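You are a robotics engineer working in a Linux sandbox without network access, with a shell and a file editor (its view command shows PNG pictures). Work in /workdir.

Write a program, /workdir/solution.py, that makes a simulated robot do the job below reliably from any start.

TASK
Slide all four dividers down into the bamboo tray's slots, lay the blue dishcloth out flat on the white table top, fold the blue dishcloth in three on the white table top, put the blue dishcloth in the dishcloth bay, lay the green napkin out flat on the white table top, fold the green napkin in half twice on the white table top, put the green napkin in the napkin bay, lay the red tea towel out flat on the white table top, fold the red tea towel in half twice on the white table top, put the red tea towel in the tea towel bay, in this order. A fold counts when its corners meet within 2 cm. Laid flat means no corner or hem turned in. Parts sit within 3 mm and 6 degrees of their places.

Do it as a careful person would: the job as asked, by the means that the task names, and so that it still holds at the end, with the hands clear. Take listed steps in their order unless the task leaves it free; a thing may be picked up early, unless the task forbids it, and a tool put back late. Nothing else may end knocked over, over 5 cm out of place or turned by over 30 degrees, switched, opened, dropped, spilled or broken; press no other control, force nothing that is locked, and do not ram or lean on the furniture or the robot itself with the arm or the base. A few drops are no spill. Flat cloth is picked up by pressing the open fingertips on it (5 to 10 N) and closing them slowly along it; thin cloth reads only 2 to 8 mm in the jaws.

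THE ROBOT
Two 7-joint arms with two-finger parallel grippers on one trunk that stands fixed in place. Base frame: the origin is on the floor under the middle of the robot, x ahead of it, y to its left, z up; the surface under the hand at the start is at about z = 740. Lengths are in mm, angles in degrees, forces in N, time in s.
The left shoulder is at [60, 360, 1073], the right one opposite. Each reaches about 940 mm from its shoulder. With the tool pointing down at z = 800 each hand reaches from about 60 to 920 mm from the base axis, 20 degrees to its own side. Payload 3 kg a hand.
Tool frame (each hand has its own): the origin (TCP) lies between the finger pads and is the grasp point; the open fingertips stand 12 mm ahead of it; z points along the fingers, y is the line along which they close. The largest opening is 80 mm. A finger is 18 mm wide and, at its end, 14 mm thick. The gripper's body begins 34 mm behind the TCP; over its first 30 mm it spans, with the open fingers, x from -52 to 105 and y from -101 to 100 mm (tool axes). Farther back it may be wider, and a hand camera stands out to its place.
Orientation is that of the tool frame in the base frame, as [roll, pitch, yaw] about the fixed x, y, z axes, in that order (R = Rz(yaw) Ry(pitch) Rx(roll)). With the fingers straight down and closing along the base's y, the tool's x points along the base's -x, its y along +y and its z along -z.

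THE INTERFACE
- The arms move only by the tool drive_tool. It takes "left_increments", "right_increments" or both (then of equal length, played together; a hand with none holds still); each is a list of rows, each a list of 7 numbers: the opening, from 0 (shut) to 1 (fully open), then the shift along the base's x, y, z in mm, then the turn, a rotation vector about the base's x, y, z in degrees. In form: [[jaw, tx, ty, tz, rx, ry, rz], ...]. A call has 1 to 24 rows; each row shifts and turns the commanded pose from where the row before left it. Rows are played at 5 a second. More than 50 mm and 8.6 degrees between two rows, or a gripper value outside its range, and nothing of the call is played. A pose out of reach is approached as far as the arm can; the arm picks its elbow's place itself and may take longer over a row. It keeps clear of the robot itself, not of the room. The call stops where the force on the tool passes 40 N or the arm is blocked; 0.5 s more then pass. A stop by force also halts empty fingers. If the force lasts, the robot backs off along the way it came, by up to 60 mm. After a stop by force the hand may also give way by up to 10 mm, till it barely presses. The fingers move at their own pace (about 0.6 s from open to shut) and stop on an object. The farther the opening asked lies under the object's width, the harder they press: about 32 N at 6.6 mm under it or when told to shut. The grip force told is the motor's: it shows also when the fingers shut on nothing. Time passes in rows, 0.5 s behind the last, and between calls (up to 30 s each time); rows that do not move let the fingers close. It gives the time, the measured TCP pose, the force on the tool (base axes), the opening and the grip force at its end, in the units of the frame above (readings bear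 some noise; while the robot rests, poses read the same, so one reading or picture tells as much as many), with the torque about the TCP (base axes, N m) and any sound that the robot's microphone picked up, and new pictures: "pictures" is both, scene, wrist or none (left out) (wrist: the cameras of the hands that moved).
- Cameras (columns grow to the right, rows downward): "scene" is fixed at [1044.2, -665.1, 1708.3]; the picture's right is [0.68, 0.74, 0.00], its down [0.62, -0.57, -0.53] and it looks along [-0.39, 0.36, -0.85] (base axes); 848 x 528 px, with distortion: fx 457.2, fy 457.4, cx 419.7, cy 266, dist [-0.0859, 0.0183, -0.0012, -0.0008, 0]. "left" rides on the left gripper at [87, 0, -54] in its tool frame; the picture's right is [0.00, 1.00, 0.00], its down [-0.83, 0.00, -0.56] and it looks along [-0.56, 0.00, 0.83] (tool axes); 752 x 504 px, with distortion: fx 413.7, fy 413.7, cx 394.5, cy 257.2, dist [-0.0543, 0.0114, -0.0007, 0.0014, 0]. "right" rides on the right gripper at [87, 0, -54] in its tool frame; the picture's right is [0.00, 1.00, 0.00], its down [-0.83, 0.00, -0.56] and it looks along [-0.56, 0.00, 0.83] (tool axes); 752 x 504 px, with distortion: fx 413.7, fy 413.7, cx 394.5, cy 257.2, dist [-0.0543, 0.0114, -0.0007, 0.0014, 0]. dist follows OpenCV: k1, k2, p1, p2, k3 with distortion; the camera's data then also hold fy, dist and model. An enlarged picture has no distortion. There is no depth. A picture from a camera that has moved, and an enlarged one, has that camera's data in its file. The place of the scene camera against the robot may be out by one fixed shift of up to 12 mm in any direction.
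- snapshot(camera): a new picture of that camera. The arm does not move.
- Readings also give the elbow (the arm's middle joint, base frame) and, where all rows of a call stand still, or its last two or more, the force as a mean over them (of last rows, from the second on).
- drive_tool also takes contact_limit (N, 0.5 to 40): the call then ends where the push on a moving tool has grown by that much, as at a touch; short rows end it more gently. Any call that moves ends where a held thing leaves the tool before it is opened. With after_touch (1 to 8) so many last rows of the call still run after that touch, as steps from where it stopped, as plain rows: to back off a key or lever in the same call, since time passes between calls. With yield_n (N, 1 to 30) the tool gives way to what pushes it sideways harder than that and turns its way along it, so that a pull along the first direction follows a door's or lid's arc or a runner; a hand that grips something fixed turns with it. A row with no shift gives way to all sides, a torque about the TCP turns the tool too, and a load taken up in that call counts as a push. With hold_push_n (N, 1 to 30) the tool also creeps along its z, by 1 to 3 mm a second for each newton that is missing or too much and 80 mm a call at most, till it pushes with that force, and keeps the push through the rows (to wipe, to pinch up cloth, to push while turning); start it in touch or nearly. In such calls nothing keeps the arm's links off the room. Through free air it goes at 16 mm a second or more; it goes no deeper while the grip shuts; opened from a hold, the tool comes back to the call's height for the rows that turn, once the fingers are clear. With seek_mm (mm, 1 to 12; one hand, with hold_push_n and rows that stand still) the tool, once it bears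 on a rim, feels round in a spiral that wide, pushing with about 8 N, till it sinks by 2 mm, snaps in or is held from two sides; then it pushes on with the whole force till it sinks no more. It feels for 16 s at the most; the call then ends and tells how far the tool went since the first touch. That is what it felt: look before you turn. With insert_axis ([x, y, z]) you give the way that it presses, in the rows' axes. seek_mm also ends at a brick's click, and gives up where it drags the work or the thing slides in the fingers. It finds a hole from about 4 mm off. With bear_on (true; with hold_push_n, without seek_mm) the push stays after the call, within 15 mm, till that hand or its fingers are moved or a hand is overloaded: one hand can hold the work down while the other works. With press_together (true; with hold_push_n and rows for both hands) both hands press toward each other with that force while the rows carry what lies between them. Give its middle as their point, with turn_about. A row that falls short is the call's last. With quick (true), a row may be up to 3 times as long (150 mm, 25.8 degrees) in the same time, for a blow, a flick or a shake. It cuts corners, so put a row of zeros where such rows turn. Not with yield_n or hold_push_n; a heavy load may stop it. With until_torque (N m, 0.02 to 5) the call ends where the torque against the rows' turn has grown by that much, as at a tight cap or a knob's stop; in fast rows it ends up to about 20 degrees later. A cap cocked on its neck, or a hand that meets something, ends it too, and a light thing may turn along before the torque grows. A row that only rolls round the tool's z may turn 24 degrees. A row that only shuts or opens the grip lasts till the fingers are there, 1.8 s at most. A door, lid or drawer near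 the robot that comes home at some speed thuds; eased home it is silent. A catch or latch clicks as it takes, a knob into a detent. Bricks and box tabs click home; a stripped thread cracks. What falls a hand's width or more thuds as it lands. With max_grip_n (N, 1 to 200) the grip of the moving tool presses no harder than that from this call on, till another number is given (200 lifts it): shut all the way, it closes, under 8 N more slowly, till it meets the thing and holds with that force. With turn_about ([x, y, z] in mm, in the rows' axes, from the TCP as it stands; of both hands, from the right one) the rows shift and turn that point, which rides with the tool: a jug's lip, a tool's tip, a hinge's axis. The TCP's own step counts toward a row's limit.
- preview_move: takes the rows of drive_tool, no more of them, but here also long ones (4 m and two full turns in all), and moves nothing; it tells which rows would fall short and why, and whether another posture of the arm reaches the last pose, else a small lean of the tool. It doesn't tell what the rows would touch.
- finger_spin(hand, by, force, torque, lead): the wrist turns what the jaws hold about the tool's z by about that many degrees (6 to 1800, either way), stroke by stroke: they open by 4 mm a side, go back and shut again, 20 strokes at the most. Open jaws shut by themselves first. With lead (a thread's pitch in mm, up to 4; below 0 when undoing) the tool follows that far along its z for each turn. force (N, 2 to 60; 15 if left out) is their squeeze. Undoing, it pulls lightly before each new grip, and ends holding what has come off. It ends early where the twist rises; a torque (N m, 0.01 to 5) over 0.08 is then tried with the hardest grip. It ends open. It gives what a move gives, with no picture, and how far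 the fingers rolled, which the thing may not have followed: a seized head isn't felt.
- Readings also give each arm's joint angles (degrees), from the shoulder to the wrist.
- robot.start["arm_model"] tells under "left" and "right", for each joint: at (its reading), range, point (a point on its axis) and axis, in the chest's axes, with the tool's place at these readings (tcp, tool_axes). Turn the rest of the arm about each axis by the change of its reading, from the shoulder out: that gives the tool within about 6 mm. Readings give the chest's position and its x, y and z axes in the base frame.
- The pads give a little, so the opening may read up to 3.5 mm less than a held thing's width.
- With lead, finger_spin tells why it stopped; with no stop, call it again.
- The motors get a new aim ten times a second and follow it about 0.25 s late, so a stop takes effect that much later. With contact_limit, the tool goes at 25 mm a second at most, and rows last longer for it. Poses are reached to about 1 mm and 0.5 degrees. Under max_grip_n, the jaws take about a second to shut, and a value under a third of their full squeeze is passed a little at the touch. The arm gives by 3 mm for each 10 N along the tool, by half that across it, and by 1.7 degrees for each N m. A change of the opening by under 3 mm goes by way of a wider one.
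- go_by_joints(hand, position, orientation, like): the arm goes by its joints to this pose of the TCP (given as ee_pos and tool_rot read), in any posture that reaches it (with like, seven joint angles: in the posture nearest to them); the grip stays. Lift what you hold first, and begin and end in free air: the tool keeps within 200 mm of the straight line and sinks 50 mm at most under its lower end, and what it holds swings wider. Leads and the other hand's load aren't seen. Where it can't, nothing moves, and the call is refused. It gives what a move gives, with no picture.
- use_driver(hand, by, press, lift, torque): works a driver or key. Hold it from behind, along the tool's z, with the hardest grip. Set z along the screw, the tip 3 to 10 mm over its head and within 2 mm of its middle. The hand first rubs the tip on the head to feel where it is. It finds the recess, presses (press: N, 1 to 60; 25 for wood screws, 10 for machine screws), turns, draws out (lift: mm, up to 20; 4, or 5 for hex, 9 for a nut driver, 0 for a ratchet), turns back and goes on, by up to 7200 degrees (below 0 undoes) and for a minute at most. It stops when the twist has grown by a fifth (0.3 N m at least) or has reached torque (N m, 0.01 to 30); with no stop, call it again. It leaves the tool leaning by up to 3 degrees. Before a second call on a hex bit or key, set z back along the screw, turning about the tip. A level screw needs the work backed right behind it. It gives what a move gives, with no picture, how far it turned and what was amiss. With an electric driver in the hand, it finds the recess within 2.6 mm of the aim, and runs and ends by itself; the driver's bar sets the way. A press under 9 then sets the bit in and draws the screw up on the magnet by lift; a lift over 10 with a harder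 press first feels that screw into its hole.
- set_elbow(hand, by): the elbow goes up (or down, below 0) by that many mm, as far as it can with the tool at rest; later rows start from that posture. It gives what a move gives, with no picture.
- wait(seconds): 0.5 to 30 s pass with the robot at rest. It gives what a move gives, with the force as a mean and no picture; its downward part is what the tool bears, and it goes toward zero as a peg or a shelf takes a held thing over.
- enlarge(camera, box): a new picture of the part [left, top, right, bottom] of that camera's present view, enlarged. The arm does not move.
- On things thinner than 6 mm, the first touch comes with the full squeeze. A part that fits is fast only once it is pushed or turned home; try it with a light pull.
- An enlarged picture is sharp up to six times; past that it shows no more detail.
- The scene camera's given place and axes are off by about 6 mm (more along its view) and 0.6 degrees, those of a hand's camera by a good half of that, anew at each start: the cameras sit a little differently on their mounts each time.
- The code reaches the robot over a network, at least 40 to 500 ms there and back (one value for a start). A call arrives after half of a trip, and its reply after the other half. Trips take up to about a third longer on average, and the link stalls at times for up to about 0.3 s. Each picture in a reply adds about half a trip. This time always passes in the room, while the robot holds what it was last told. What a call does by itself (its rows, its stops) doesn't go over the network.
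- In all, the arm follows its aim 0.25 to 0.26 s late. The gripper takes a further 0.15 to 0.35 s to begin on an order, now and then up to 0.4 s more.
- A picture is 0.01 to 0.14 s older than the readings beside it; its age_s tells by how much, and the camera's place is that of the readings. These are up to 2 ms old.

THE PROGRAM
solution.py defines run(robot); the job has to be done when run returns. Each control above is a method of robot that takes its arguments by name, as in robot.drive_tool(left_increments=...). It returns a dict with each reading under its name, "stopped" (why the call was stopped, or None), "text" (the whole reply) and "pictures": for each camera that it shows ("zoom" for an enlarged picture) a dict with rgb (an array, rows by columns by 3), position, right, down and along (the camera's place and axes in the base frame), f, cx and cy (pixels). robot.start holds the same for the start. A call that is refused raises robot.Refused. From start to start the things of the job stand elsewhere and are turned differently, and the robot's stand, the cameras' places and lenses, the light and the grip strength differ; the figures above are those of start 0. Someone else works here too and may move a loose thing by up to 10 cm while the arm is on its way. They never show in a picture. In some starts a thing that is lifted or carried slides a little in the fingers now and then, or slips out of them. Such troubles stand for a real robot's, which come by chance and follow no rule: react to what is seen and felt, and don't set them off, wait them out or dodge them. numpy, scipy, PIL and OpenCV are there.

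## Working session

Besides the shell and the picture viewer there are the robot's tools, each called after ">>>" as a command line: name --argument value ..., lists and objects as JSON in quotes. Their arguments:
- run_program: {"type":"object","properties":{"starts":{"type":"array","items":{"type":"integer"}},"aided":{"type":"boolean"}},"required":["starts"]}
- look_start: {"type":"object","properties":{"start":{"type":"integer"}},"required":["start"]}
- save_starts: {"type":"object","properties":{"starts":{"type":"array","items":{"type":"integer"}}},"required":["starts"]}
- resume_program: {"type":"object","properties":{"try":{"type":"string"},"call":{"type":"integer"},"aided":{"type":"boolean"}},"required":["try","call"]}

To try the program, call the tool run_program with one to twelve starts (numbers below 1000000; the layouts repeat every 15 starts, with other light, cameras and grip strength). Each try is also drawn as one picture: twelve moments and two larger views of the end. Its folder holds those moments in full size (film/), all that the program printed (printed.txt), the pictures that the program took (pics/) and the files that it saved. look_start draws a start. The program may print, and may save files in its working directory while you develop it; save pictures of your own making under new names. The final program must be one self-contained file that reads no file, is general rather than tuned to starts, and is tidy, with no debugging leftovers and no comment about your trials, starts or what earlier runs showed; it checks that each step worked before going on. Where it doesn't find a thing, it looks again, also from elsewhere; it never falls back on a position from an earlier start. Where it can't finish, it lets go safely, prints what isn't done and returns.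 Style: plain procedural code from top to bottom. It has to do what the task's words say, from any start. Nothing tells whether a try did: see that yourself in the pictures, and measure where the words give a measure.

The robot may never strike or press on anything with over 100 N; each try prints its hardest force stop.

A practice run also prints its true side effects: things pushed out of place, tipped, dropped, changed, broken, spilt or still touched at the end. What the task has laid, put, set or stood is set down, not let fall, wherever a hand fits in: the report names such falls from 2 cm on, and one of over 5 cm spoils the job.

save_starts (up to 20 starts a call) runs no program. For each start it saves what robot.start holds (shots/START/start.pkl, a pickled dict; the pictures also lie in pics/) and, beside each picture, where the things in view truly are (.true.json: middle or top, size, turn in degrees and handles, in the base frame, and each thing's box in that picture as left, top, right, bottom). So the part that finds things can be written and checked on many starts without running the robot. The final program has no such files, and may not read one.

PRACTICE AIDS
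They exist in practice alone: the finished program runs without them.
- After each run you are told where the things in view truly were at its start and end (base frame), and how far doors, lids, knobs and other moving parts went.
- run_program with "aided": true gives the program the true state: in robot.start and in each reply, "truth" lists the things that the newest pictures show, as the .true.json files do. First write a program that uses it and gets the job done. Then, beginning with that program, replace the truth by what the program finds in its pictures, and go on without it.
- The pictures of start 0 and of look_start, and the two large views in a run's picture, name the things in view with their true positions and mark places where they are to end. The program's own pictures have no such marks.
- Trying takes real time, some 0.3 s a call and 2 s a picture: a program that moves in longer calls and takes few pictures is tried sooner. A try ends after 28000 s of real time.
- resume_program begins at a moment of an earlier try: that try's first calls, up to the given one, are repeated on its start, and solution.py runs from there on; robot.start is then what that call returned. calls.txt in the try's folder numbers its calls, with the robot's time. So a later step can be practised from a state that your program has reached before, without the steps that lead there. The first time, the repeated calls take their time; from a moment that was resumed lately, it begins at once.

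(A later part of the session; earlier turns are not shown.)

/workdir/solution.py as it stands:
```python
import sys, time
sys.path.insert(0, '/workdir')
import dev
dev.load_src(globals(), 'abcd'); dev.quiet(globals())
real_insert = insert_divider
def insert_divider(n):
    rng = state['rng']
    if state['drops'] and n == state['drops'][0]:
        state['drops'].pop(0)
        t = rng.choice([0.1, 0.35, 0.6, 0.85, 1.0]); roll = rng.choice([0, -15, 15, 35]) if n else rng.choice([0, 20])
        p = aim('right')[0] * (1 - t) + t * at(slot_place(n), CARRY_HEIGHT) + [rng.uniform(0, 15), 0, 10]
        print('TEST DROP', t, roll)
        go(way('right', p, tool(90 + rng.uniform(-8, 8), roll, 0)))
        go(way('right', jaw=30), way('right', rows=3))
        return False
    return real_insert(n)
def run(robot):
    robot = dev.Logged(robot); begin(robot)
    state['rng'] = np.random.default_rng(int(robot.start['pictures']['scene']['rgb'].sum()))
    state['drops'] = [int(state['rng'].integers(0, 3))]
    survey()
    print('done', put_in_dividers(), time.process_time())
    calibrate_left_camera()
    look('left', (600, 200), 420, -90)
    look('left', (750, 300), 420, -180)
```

View /workdir/tmp/m.png

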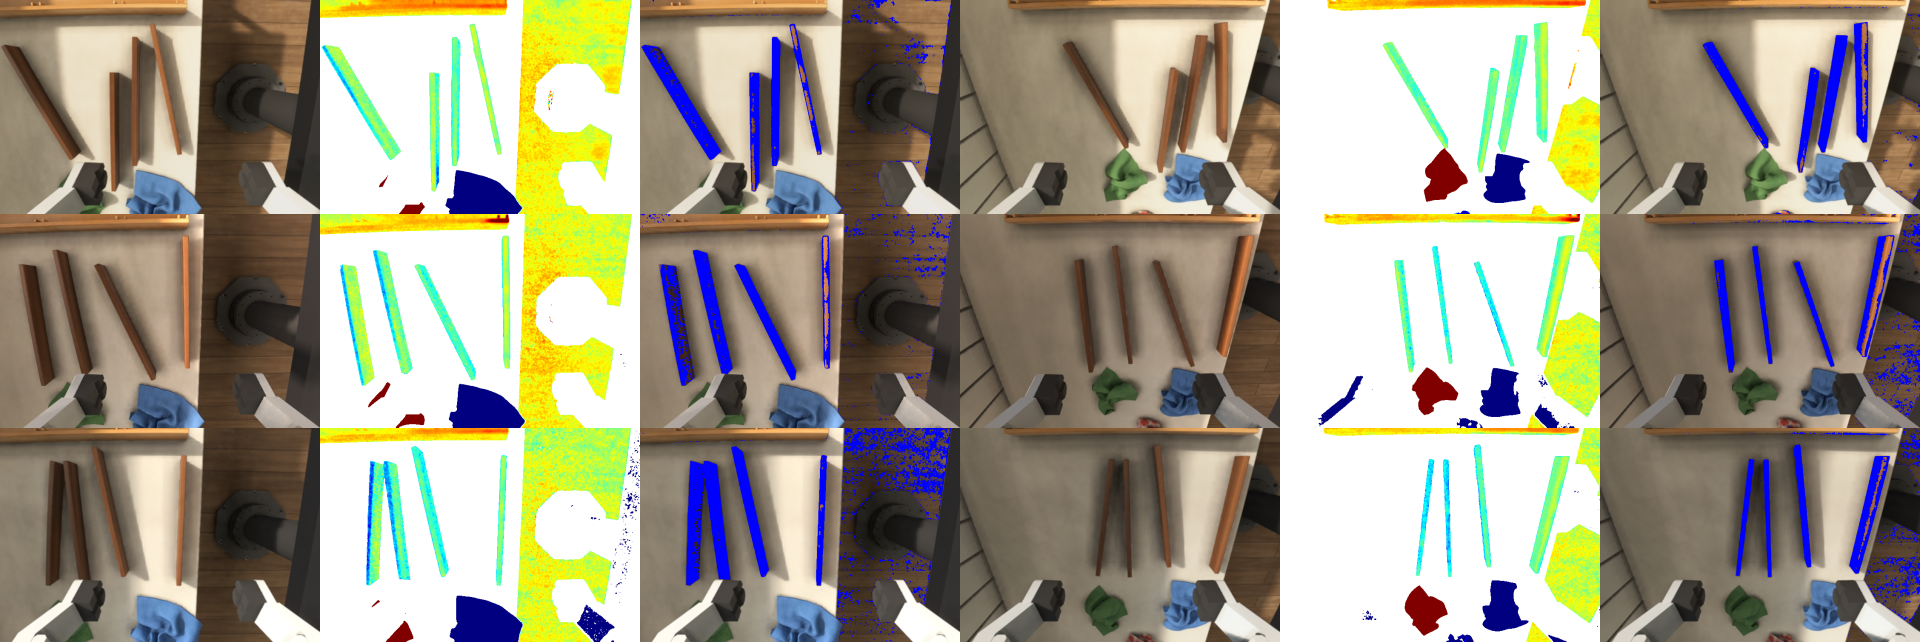

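```bash
cd /workdir && ls && wc -l src/*.py dev.py solution.py && cat src/a_motion.py src/b_camera.py
```

```text
__pycache__
dev.py
exp.py
fake.py
lib0.py
mont.py
old
pics
runs
shots
show.sh
solution.py
src
start0
t1.py
t2.py
t3.py
ti.sh
tmp
  164 src/a_motion.py
  111 src/b_camera.py
  238 src/c_wood.py
  332 src/d_dividers.py
   50 dev.py
   25 solution.py
  920 total
import math

import cv2
import numpy as np
from scipy import ndimage, optimize
from scipy.spatial.transform import Rotation

# Lengths are in mm, angles in degrees, forces in N; places are in the robot's base frame.
HANDS = ("left", "right")
DOWN = np.diag([-1.0, 1.0, -1.0])
UP = np.array([0.0, 0.0, 1.0])
SHOULDER = {"left": np.array([60.0, 360.0, 1073.0]), "right": np.array([60.0, -360.0, 1073.0])}
CAMERA_IN_TOOL = np.array([87.0, 0.0, -54.0])
CAMERA_PITCH = 34.3
FINGERTIP = 12.0
TABLE = 740.0

state = {}


# ---------------------------------------------------------------- geometry

def unit(v):
    return np.asarray(v, float) / max(np.linalg.norm(v), 1e-9)


def heading(angle):
    return np.array([math.cos(math.radians(angle)), math.sin(math.radians(angle)), 0.0])


def bearing(v):
    return math.degrees(math.atan2(v[1], v[0]))


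def wrap(angle, period=360.0):
    return (angle + period / 2) % period - period / 2


def turn(axis, angle):
    return Rotation.from_rotvec(unit(axis) * angle, degrees=True).as_matrix()


def at(p, z):
    return np.array([p[0], p[1], z], float)


def tool(yaw, lean=0.0, toward=0.0):
    """Fingers down, turned by yaw, their tips then swung by lean toward the given bearing."""
    return turn(heading(toward - 90), lean) @ turn(UP, yaw) @ DOWN


def reach_margin(hand, p, R):
    """How much farther the arm could stretch at this tool pose."""
    flange = np.asarray(p) - 207 * R[:, 2] - SHOULDER[hand]
    along = flange @ R[:, 2]
    return 700 - math.hypot(along, np.linalg.norm(flange - along * R[:, 2]) - 88)


# ---------------------------------------------------------------- motion

def position(hand):
    return np.array(state["reply"][hand + "_ee_pos"], float)


def orientation(hand):
    return Rotation.from_euler("xyz", state["reply"][hand + "_tool_rot"], degrees=True).as_matrix()


def opening(hand):
    return state["reply"][hand + "_grip_width"]


def aim(hand):
    return state["aim"][hand]


def take_reply(reply):
    """Keep the newest readings, and hold the tracked aim of each hand close to where it really is."""
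    state["reply"] = reply
    for hand in HANDS:
        p, R, jaw = aim(hand)
        miss = position(hand) - p
        twist = Rotation.from_matrix(orientation(hand) @ R.T).as_rotvec()
        gain = 1.0 if np.linalg.norm(miss) > 2.5 or np.linalg.norm(twist) > 0.02 else 0.3
        state["aim"][hand] = (p + gain * miss, Rotation.from_rotvec(gain * twist).as_matrix() @ R, jaw)
    return reply


def way(hand, p=None, R=None, jaw=None, speed=240.0, rows=1):
    """A waypoint of one hand; what is left out stays as it is. jaw is the opening in mm."""
    return {hand: (p, R, jaw), "speed": speed, "rows": rows}


def both(*ways):
    """Waypoints of different hands, to be reached together."""
    joined = {key: value for w in ways for key, value in w.items()}
    return {**joined, "speed": min(w["speed"] for w in ways), "rows": max(w["rows"] for w in ways)}


def go(*ways, pictures=None, **options):
    """Drive through the waypoints in as few calls as possible."""
    hands = [h for h in HANDS if any(h in w for w in ways)]
    quick = any(w["speed"] > 250 for w in ways)
    now = dict(state["aim"])
    steps = []
    for w in ways:
        legs, count = {}, w["rows"]
        for h in hands:
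            p, R, jaw = (now[h][i] if v is None else v for i, v in enumerate(w.get(h, (None,) * 3)))
            shift = np.asarray(p, float) - now[h][0]
            spin = Rotation.from_matrix(R @ now[h][1].T).as_rotvec(degrees=True)
            legs[h] = (shift, spin, jaw)
            count = max(count, math.ceil(np.linalg.norm(shift) * 5 / w["speed"] - 1e-6),
                        math.ceil(np.linalg.norm(spin) / (8.4 * max(1.0, w["speed"] / 250))))
        for k in range(count):
            rows = {}
            for h, (shift, spin, jaw) in legs.items():
                p, R, old = now[h]
                jaw_now = old + (jaw - old) / (count - k)
                now[h] = (p + shift / count, Rotation.from_rotvec(spin / count, degrees=True).as_matrix() @ R, jaw_now)
                rows[h] = [min(max(jaw_now / 80, 0.0), 1.0), *map(float, shift / count), *map(float, spin / count)]
            steps.append((rows, dict(now)))
    if quick:
        options["quick"] = True
    for first in range(0, len(steps), 24):
        part = steps[first:first + 24]
        arguments = {h + "_increments": [rows[h] for rows, _ in part] for h in hands}
        if pictures and first + 24 >= len(steps):
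            arguments["pictures"] = pictures
        state["aim"] = {**state["aim"], **{h: part[-1][1][h] for h in hands}}
        reply = take_reply(state["robot"].drive_tool(**arguments, **options))
        if reply["stopped"]:
            break
    return reply


def begin(robot):
    state.update(robot=robot, reply=robot.start, aim={}, filled=[], mount={h: np.zeros(6) for h in HANDS})
    for hand in HANDS:
        shut = robot.start[hand + "_finger_force"] > 5
        state["aim"][hand] = (position(hand), orientation(hand), 0.0 if shut else min(opening(hand), 80.0))


def camera_pose(p, yaw, tilt=0.0):
    """The tool pose that puts a hand's camera at p, looking down; tilt swings its view toward yaw."""
    R = tool(yaw, tilt - CAMERA_PITCH, yaw)
    return np.asarray(p, float) - R @ CAMERA_IN_TOOL, R


def park(hand):
    side = 1 if hand == "left" else -1
    return way(hand, [420, 470 * side, 1050], tool(0), speed=450)


def viewpoint(hand, target, height, yaw, tilts=(0, 12, 24, 34)):
    """A tool pose in reach from which the camera has the target in view, as steeply as can be."""
    inward = unit(at(SHOULDER[hand] - at(target, 0), 0))
    for shift in range(0, 600, 20):
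        for tilt in tilts:
            eye = at(target, TABLE + height) - heading(yaw) * height * math.tan(math.radians(tilt)) * 0.85
            p, R = camera_pose(eye + shift * inward, yaw, tilt)
            if reach_margin(hand, p, R) > 8:
                return p, R
    return p, R


# ---------------------------------------------------------------- cameras

def project(cam, points):
    """Pixel coordinates of points of the base frame."""
    d = np.asarray(points, float) - cam["position"]
    depth = np.maximum(d @ cam["along"], 1.0)
    x, y = np.clip(d @ cam["right"] / depth, -1.4, 1.4), np.clip(d @ cam["down"] / depth, -1.4, 1.4)
    if cam.get("dist") is not None:
        k1, k2, p1, p2, k3 = cam["dist"]
        r2 = x * x + y * y
        gain = 1 + r2 * (k1 + r2 * (k2 + r2 * k3))
        x, y = (x * gain + 2 * p1 * x * y + p2 * (r2 + 2 * x * x),
                y * gain + p1 * (r2 + 2 * y * y) + 2 * p2 * x * y)
    return np.stack([cam["f"] * x + cam["cx"], cam.get("fy", cam["f"]) * y + cam["cy"]], -1)


def sample(image, pixels, outside=0):
    """Values of a picture at an array of pixel coordinates."""
    pixels = np.asarray(pixels, np.float32)
    grid = pixels.reshape(-1, pixels.shape[-2], 2)
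    values = cv2.remap(image, grid, None, cv2.INTER_LINEAR, borderValue=(outside,) * 3)
    return values.reshape(pixels.shape[:-1] + image.shape[2:])


def plane_grid(box, z, step=1.0):
    """Points of a level plane; rows run along x and columns along y."""
    xs, ys = np.meshgrid(np.arange(box[0], box[1], step), np.arange(box[2], box[3], step), indexing="ij")
    return np.stack([xs, ys, np.full_like(xs, z, dtype=float)], -1)


def remounted(cam, mount):
    """The camera shifted and turned in its own axes by three lengths and three angles."""
    axes = np.column_stack([cam["right"], cam["down"], cam["along"]])
    turned = axes @ Rotation.from_rotvec(mount[3:], degrees=True).as_matrix()
    return {**cam, "position": cam["position"] + axes @ mount[:3],
            "right": turned[:, 0], "down": turned[:, 1], "along": turned[:, 2]}


def finger_mask(cam, gap):
    """The pixels of a hand's camera that its own fingers may cover."""
    c, s = math.cos(math.radians(CAMERA_PITCH)), math.sin(math.radians(CAMERA_PITCH))
    own = {**cam, "position": CAMERA_IN_TOOL, "right": np.array([0.0, 1.0, 0.0]),
           "down": np.array([-c, 0.0, -s]), "along": np.array([-s, 0.0, c])}
    mask = np.zeros(cam["rgb"].shape[:2], np.uint8)
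    for side in (-1, 1):
        corners = [(x, side * (gap / 2 + y), z) for x in (-12, 12)
                   for y, z in ((-4, 14), (17, 14), (-4, -10), (18, -3), (4, -30), (38, -30))]
        cv2.fillConvexPoly(mask, cv2.convexHull(np.int32(project(own, corners))), 1)
    return mask > 0


def make_view(cam, gap):
    """A hand's picture with the table's colour taken as white, and the pixels that can be trusted."""
    valid = ~finger_mask(cam, gap)
    rgb = cam["rgb"].astype(np.float32) + 4
    spread = np.log(rgb.max(2) / rgb.min(2))
    light = rgb.mean(2)
    pale = valid & (spread < 0.33) & (light > 0.6 * np.percentile(light[valid], 90)) & (rgb.max(2) < 250)
    white = np.median(rgb[pale], 0) if pale.sum() > 2000 else np.full(3, np.percentile(light, 90))
    colour = (rgb / white).astype(np.float32)
    logs = np.log(cv2.GaussianBlur(colour, (0, 0), 0.7))
    return {**cam, "colour": colour, "logs": logs, "valid": valid.astype(np.float32)}


def view_of(hand):
    """The newest picture of a hand's camera, ready for measuring."""
    cam = remounted(state["reply"]["pictures"][hand], state["mount"][hand])
    return make_view(cam, opening(hand))


def look(hand, target, height, yaw, *others, tilts=(0, 12, 24, 34)):
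    """Bring a hand's camera over the target and take a picture; others are waypoints of the other hand."""
    go(both(way(hand, *viewpoint(hand, target, height, yaw, tilts), 80, speed=450), *others), pictures="wrist")
    return view_of(hand)


def seen(view, points):
    return sample(view["valid"], project(view, points)) > 0.99


def hue_and_depth(logs):
    """The hue (0 is red, 45 orange, 90 yellow) and the depth of a colour, whatever the light on it."""
    red, yellow = logs[..., 0] - logs[..., 1], logs[..., 1] - logs[..., 2]
    return np.degrees(np.arctan2(yellow, red)), np.hypot(red, yellow)


def is_bamboo(logs):
    hue, depth = hue_and_depth(logs)
    return (hue > 47) & (hue < 80) & (depth > 0.3)


def is_walnut(logs):
    hue, depth = hue_and_depth(logs)
    return (hue > 8) & (hue < 44) & (depth > 0.17)


def is_table(logs):
    return (np.ptp(logs, axis=-1) < 0.22) & (logs.mean(-1) > -1.1)


def table_map(views, box, z, step, test):
    """Per point of a level plane, the share of the pictures showing it in which it passes the test; nan if none does."""
    grid = plane_grid(box, z, step)
    votes, count = 0.0, 0.0
    for view in views:
        pixels = project(view, grid)
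        shown = sample(view["valid"], pixels) > 0.99
        votes, count = votes + shown * test(sample(view["logs"], pixels)), count + shown
    return np.where(count > 0, votes / np.maximum(count, 1), np.nan)
```

```bash
cd /workdir && cat src/c_wood.py
```

```text
# ---------------------------------------------------------------- finding the tray and the dividers

# A pose is (x, y, z, yaw, pitch, roll), with the thing's own x along its long side.
# A shape is a list of boxes (x0, x1, y0, y1, z0, z1) in the thing's own axes, each with the test for its colour.
TRAY_LENGTH, TRAY_WIDTH, TRAY_FLOOR, TRAY_RIM = 504.0, 316.0, 5.0, 46.0
TRAY = [((-252, 252, -158, 158, 0, 5), is_bamboo), ((-252, 252, -158, -150, 0, 46), is_bamboo),
        ((-252, 252, 150, 158, 0, 46), is_bamboo)]
SLOTS = (-240.5, -113.5, 59.5, 240.0)
BAYS = {"blue dishcloth": -177.0, "green napkin": -27.0, "red tea towel": 150.0}
DIVIDER_LENGTH, DIVIDER_THICKNESS, DIVIDER_HEIGHT = 299.0, 12.0, 41.0
DIVIDER = [((-149.5, 149.5, -6, 6, -20.5, 20.5), is_walnut)]
ON_TABLE, ANYHOW = [0, 1, 3], [0, 1, 2, 3, 4, 5]


def axes_of(pose):
    return Rotation.from_euler("ZYX", pose[3:6], degrees=True).as_matrix()


def placed(pose, points):
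    """Points given in a thing's own axes, in the base frame."""
    return np.asarray(points, float) @ axes_of(pose).T + pose[:3]


def own_axes(pose, points):
    return (np.asarray(points, float) - pose[:3]) @ axes_of(pose)


def distance_to(shape, pose, points):
    """How far each point is from a thing."""
    own = own_axes(pose, points)
    return np.min([np.linalg.norm(own - np.clip(own, box[::2], box[1::2]), axis=-1) for box, _ in shape], 0)


def slot_offset(n):
    return SLOTS[n] * state["way round"]


def tray_shape():
    """The tray with the dividers that sit in it."""
    return TRAY + [((slot_offset(n) - 6, slot_offset(n) + 6, -149.5, 149.5, 5, 46), is_walnut) for n in state["filled"]]


def outline_points(shape, k, eye):
    """Points on the edges of box k that are outlines from the eye: (places, edge directions, the box's middle there)."""
    limits = np.reshape(shape[k][0], (3, 2)).astype(float)
    found = []
    for a in range(3):
        b, c = (a + 1) % 3, (a + 2) % 3
        length = limits[a, 1] - limits[a, 0]
        for i, j in ((0, 0), (0, 1), (1, 0), (1, 1)):
            facing = [(eye[m] - limits[m, n]) * (2 * n - 1) > 0 for m, n in ((b, i), (c, j))]
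            if facing[0] != facing[1] and length > 10:
                for t in np.linspace(limits[a, 0] + 3.5, limits[a, 1] - 3.5, int(max(5, length / 10))):
                    p, middle = np.zeros(3), limits.mean(1)
                    p[[a, b, c]], middle[a] = (t, limits[b, i], limits[c, j]), t
                    found.append((p, np.eye(3)[a], middle))
    found = np.array(found)
    for box, _ in shape[:k] + shape[k + 1:]:
        with np.errstate(divide="ignore", invalid="ignore"):
            hits = (np.reshape(box, (3, 2)).T[:, None] + [[[-1.5]], [[1.5]]] - eye) / (found[:, 0] - eye)
        found = found[~(hits.min(0).max(1) < np.minimum(hits.max(0).min(1), 1.0))]
    return found[:, 0], found[:, 1], found[:, 2]


def measure_outline(view, shape, k, pose, reach):
    """Where the colour of box k ends near its expected outline: model points, their pixels, and the outward normals."""
    points, directions, middles = outline_points(shape, k, own_axes(pose, view["position"]))
    if not len(points):
        return np.zeros((0, 3)), np.zeros((0, 2)), np.zeros((0, 2))
    pixel = project(view, placed(pose, points))
    along = project(view, placed(pose, points + directions)) - pixel
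    along /= np.maximum(np.linalg.norm(along, axis=1, keepdims=True), 1e-9)
    normal = along[:, ::-1] * [1, -1]
    normal *= np.sign(((pixel - project(view, placed(pose, middles))) * normal).sum(1, keepdims=True))
    offsets = np.arange(-reach - 4, reach + 4.1, 0.5)
    lines = pixel[:, None] + offsets[None, :, None] * normal[:, None]
    colour = np.mean([sample(view["colour"], lines + m * along[:, None], 1) for m in (-2, -1, 0, 1, 2)], 0)
    usable, logs = sample(view["valid"], lines) > 0.99, np.log(colour)
    inside = shape[k][1](logs)
    edge = usable[:, :-16] & usable[:, 16:] & (inside[:, :-16] | inside[:, 3:-13]) & ~inside[:, 16:]
    step = np.linalg.norm(np.sqrt(colour[:, 6:-10]) - np.sqrt(colour[:, 10:-6]), axis=-1)
    strength = step * edge * (1 - 0.5 * (offsets[8:-8] / reach) ** 2)
    kept, best = np.flatnonzero(strength.max(1) > 0.04), strength.argmax(1)
    window = colour[kept[:, None], best[kept, None] + np.arange(3, 14)]
    change = window[:, :1] - window[:, -1:]
    share = np.clip(((window - window[:, -1:]) * change).sum(2) / np.maximum((change ** 2).sum(2), 1e-9), 0, 1)
    shifts = offsets[best[kept] + 3] + 0.5 * (share.sum(1) - 0.5)
    return points[kept], pixel[kept] + shifts[:, None] * normal[kept], normal[kept]


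def fit_outline(views, shape, pose, reaches, free=ON_TABLE, calibrate=False):
    """Refine a pose on the pictures' edges. Gives the pose, the edge points that agree, and the camera's mount."""
    start, free = np.r_[pose, np.zeros(6)], list(free) + list(range(6, 12)) * calibrate
    spread = np.array([20, 20, 10, 5, 5, 8, 2, 2, 2, 0.3, 0.3, 0.3])[free]
    best = start

    def changed(steps):
        values = start.copy()
        values[free] += steps * spread
        return values

    def mounted(values):
        return [remounted(v, values[6:]) for v in views] if calibrate else views

    def misses(steps):
        values = changed(steps)
        parts = [((project(v, placed(values, points)) - pixels) * normals).sum(1)
                 for v, (points, pixels, normals) in zip(mounted(values), edges)]
        return np.concatenate(parts + [steps])

    steps = np.zeros(len(free))
    for reach in reaches:
        edges = [[np.concatenate(part) for part in
                  zip(*[measure_outline(v, shape, k, best, reach) for k in range(len(shape))])] for v in mounted(best)]
        if free:
            steps = optimize.least_squares(misses, steps, loss="cauchy", f_scale=reach / 3, ftol=1e-3, xtol=1e-3).x
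            best = changed(steps)
    points = np.concatenate([e[0] for e in edges])
    return best[:6], points[np.abs(misses(steps)[:len(points)]) < 1.2], best[6:]


def best_rectangle(score, box, step, length, width, rim, bearings):
    """The pose at which a rectangle covers the most of the score while its rim covers the least."""
    half = int((math.hypot(length, width) / 2 + rim) / step) + 1
    xs, ys = np.meshgrid(*[np.arange(-half, half + 1) * step] * 2, indexing="ij")
    best = (-np.inf, None)
    for angle in bearings:
        u = heading(angle)
        beyond = np.maximum(np.abs(xs * u[0] + ys * u[1]) - length / 2, np.abs(ys * u[0] - xs * u[1]) - width / 2)
        inside = np.clip(0.5 - beyond / step, 0, 1)
        ring = np.clip(0.5 - (beyond - rim) / step, 0, 1) - inside
        kernel = inside / inside.sum() - 0.5 * ring / ring.sum()
        response = cv2.filter2D(np.float32(score), -1, np.float32(kernel), borderType=cv2.BORDER_CONSTANT)
        i, j = np.unravel_index(response.argmax(), response.shape)
        if response[i, j] > best[0]:
            best = (response[i, j], np.array([box[0] + i * step, box[2] + j * step, TABLE, angle, 0, 0]))
    return best


def table_edge(views):
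    """The x of the table's near edge, or None."""
    box = (330, 700, -700, 700)
    white = table_map(views, box, TABLE, 2, is_table)
    dark, pale = white < 0.3, white > 0.7
    rise = (dark[:-6] & dark[2:-4] & pale[4:-2] & pale[6:]).sum(1)
    return box[0] + 2 * (np.convolve(rise, np.ones(2), "same").argmax() + 3.0) if rise.max() > 40 else None


def search_tray(views):
    """The tray's rough pose from its colour, or None."""
    box = (150, 1150, -950, 50)
    score = np.nan_to_num(2 * table_map(views, box, TABLE + 20, 8, lambda logs: is_bamboo(logs) | is_walnut(logs)) - 1)
    score[:int((state["edge"] + 10 - box[0]) / 8)] = 0
    value, pose = best_rectangle(score, box, 8, TRAY_LENGTH, TRAY_WIDTH + 10, 30, np.arange(-39, 40, 3.0))
    return pose if value > 0.45 else None


def tray_is_pinned(points):
    """Whether the edge points found fix the tray both lengthwise and across."""
    across = (np.abs(points[:, 1]) > 157).sum()
    return (np.abs(points[:, 1]) < 149).sum() >= 20 and across >= 25


def inside_tray(points, margin=0.0):
    own = own_axes(state["tray"], points)
    return (np.abs(own[..., 0]) < TRAY_LENGTH / 2 + margin) & (np.abs(own[..., 1]) < TRAY_WIDTH / 2 + margin)


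def bars(cells, width, step):
    """The middles and bearings of bars of a divider's length and of this width that the points fill."""
    if len(cells) < 100:
        return []
    origin = cells.mean(0)
    cells = cells - origin
    half = int(np.linalg.norm(cells, axis=1).max()) + width
    counts = np.array([np.bincount(np.int32(cells @ heading(a + 90) + half + 0.5), minlength=2 * half + 2)
                       for a in np.arange(180) + 0.37], float)
    kernel = np.r_[[-0.06 * width] * 5, 0, 0, np.ones(width - 1), 0, 0, [-0.06 * width] * 5]
    response = ndimage.convolve1d(counts, kernel, axis=1) * step * step / (width * DIVIDER_LENGTH)
    peaks = np.argwhere((response == ndimage.maximum_filter(response, (9, 15))) & (response > 0.25))
    found = []
    for angle, offset in sorted(peaks, key=lambda k: -response[tuple(k)])[:7]:
        u, v = heading(angle + 0.37), heading(angle + 90.37)
        along = cells[np.abs(cells @ v - (offset - half)) < width / 2] @ u
        filled = np.convolve(np.bincount(np.int32(along - along.min())), np.ones(int(DIVIDER_LENGTH)))
        middle = along.min() + np.flatnonzero(filled >= 0.99 * filled.max()).mean() + 1 - DIVIDER_LENGTH / 2
        found.append((origin + middle * u + (offset - half) * v, angle + 0.37))
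    return found


def spine(pose):
    return placed(pose, [(x, 0, 0) for x in range(-140, 141, 10)])


def best_dividers(views, guesses, reaches, free, least, known):
    """Those guesses that the pictures bear out once they are refined, the best first."""
    rated = []
    for guess in guesses:
        pose, points, _ = fit_outline(views, DIVIDER, guess, reaches, free)
        shown = np.concatenate([seen(v, spine(pose)) for v in views])
        walnut = np.concatenate([is_walnut(sample(v["logs"], project(v, spine(pose)))) for v in views])
        lowest = pose[2] - np.abs(axes_of(pose)[2]) @ DIVIDER[0][0][1::2]
        borne = TABLE - 6 < lowest < TABLE + TRAY_RIM + 8 and (pose[0] > state["edge"] or inside_tray(pose[:3]))
        if borne and shown.sum() >= 15 and walnut[shown].mean() > 0.8 and len(points) > least * shown.sum():
            rated.append((len(points), pose))
    found = []
    for _, pose in sorted(rated, key=lambda r: -r[0]):
        others = [(DIVIDER, other) for other in known + found] + [(tray_shape(), state["tray"])]
        if all((distance_to(shape, where, spine(pose)) < 2).mean() < 0.2 for shape, where in others):
            found.append(pose)
    return found


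def standing_dividers(views, box, least=0.8):
    """The dividers that stand on the table within the box (x0, x1, y0, y1); least is how plainly they must show."""
    box = (max(box[0], state["edge"] - 2), *box[1:])
    grid = plane_grid(box, TABLE + DIVIDER_HEIGHT / 2, 2.0)
    layers = np.array([table_map(views, box, TABLE + z, 2.0, is_walnut) for z in (12, 37)])
    solid = ~(layers < 0.9).any(0) & np.isfinite(layers).any(0) & ~inside_tray(grid, 5)
    guesses = [np.r_[middle, angle, 0, 0] for middle, angle in bars(grid[solid], 12, 2.0)]
    return best_dividers(views, guesses, (5, 2), ON_TABLE, least, [])


def stray_dividers(views, box, standing):
    """The dividers that lie or lean anywhere within the box, on the table or the tray, the plainest first."""
    guesses = []
    for z in (8, 24, 40, 56):
        grid = plane_grid(box, TABLE + z, 3.0)
        solid = (table_map(views, box, TABLE + z, 3.0, is_walnut) > 0.9) & ((grid[..., 0] > state["edge"]) | inside_tray(grid))
        cells = grid[solid]
        for shape, pose in [(DIVIDER, other) for other in standing] + [(tray_shape()[3:], state["tray"])]:
            if shape and len(cells):
                cells = cells[distance_to(shape, pose, cells + (25 - z) * UP) > 6]
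        for width, roll in ((12, 0), (36, 90)):
            guesses += [np.r_[middle, angle, 0, roll] for middle, angle in bars(cells, width, 3.0)[:2]]
    return best_dividers(views, guesses, (14, 7, 3, 2), ANYHOW, 0.7, standing)
```

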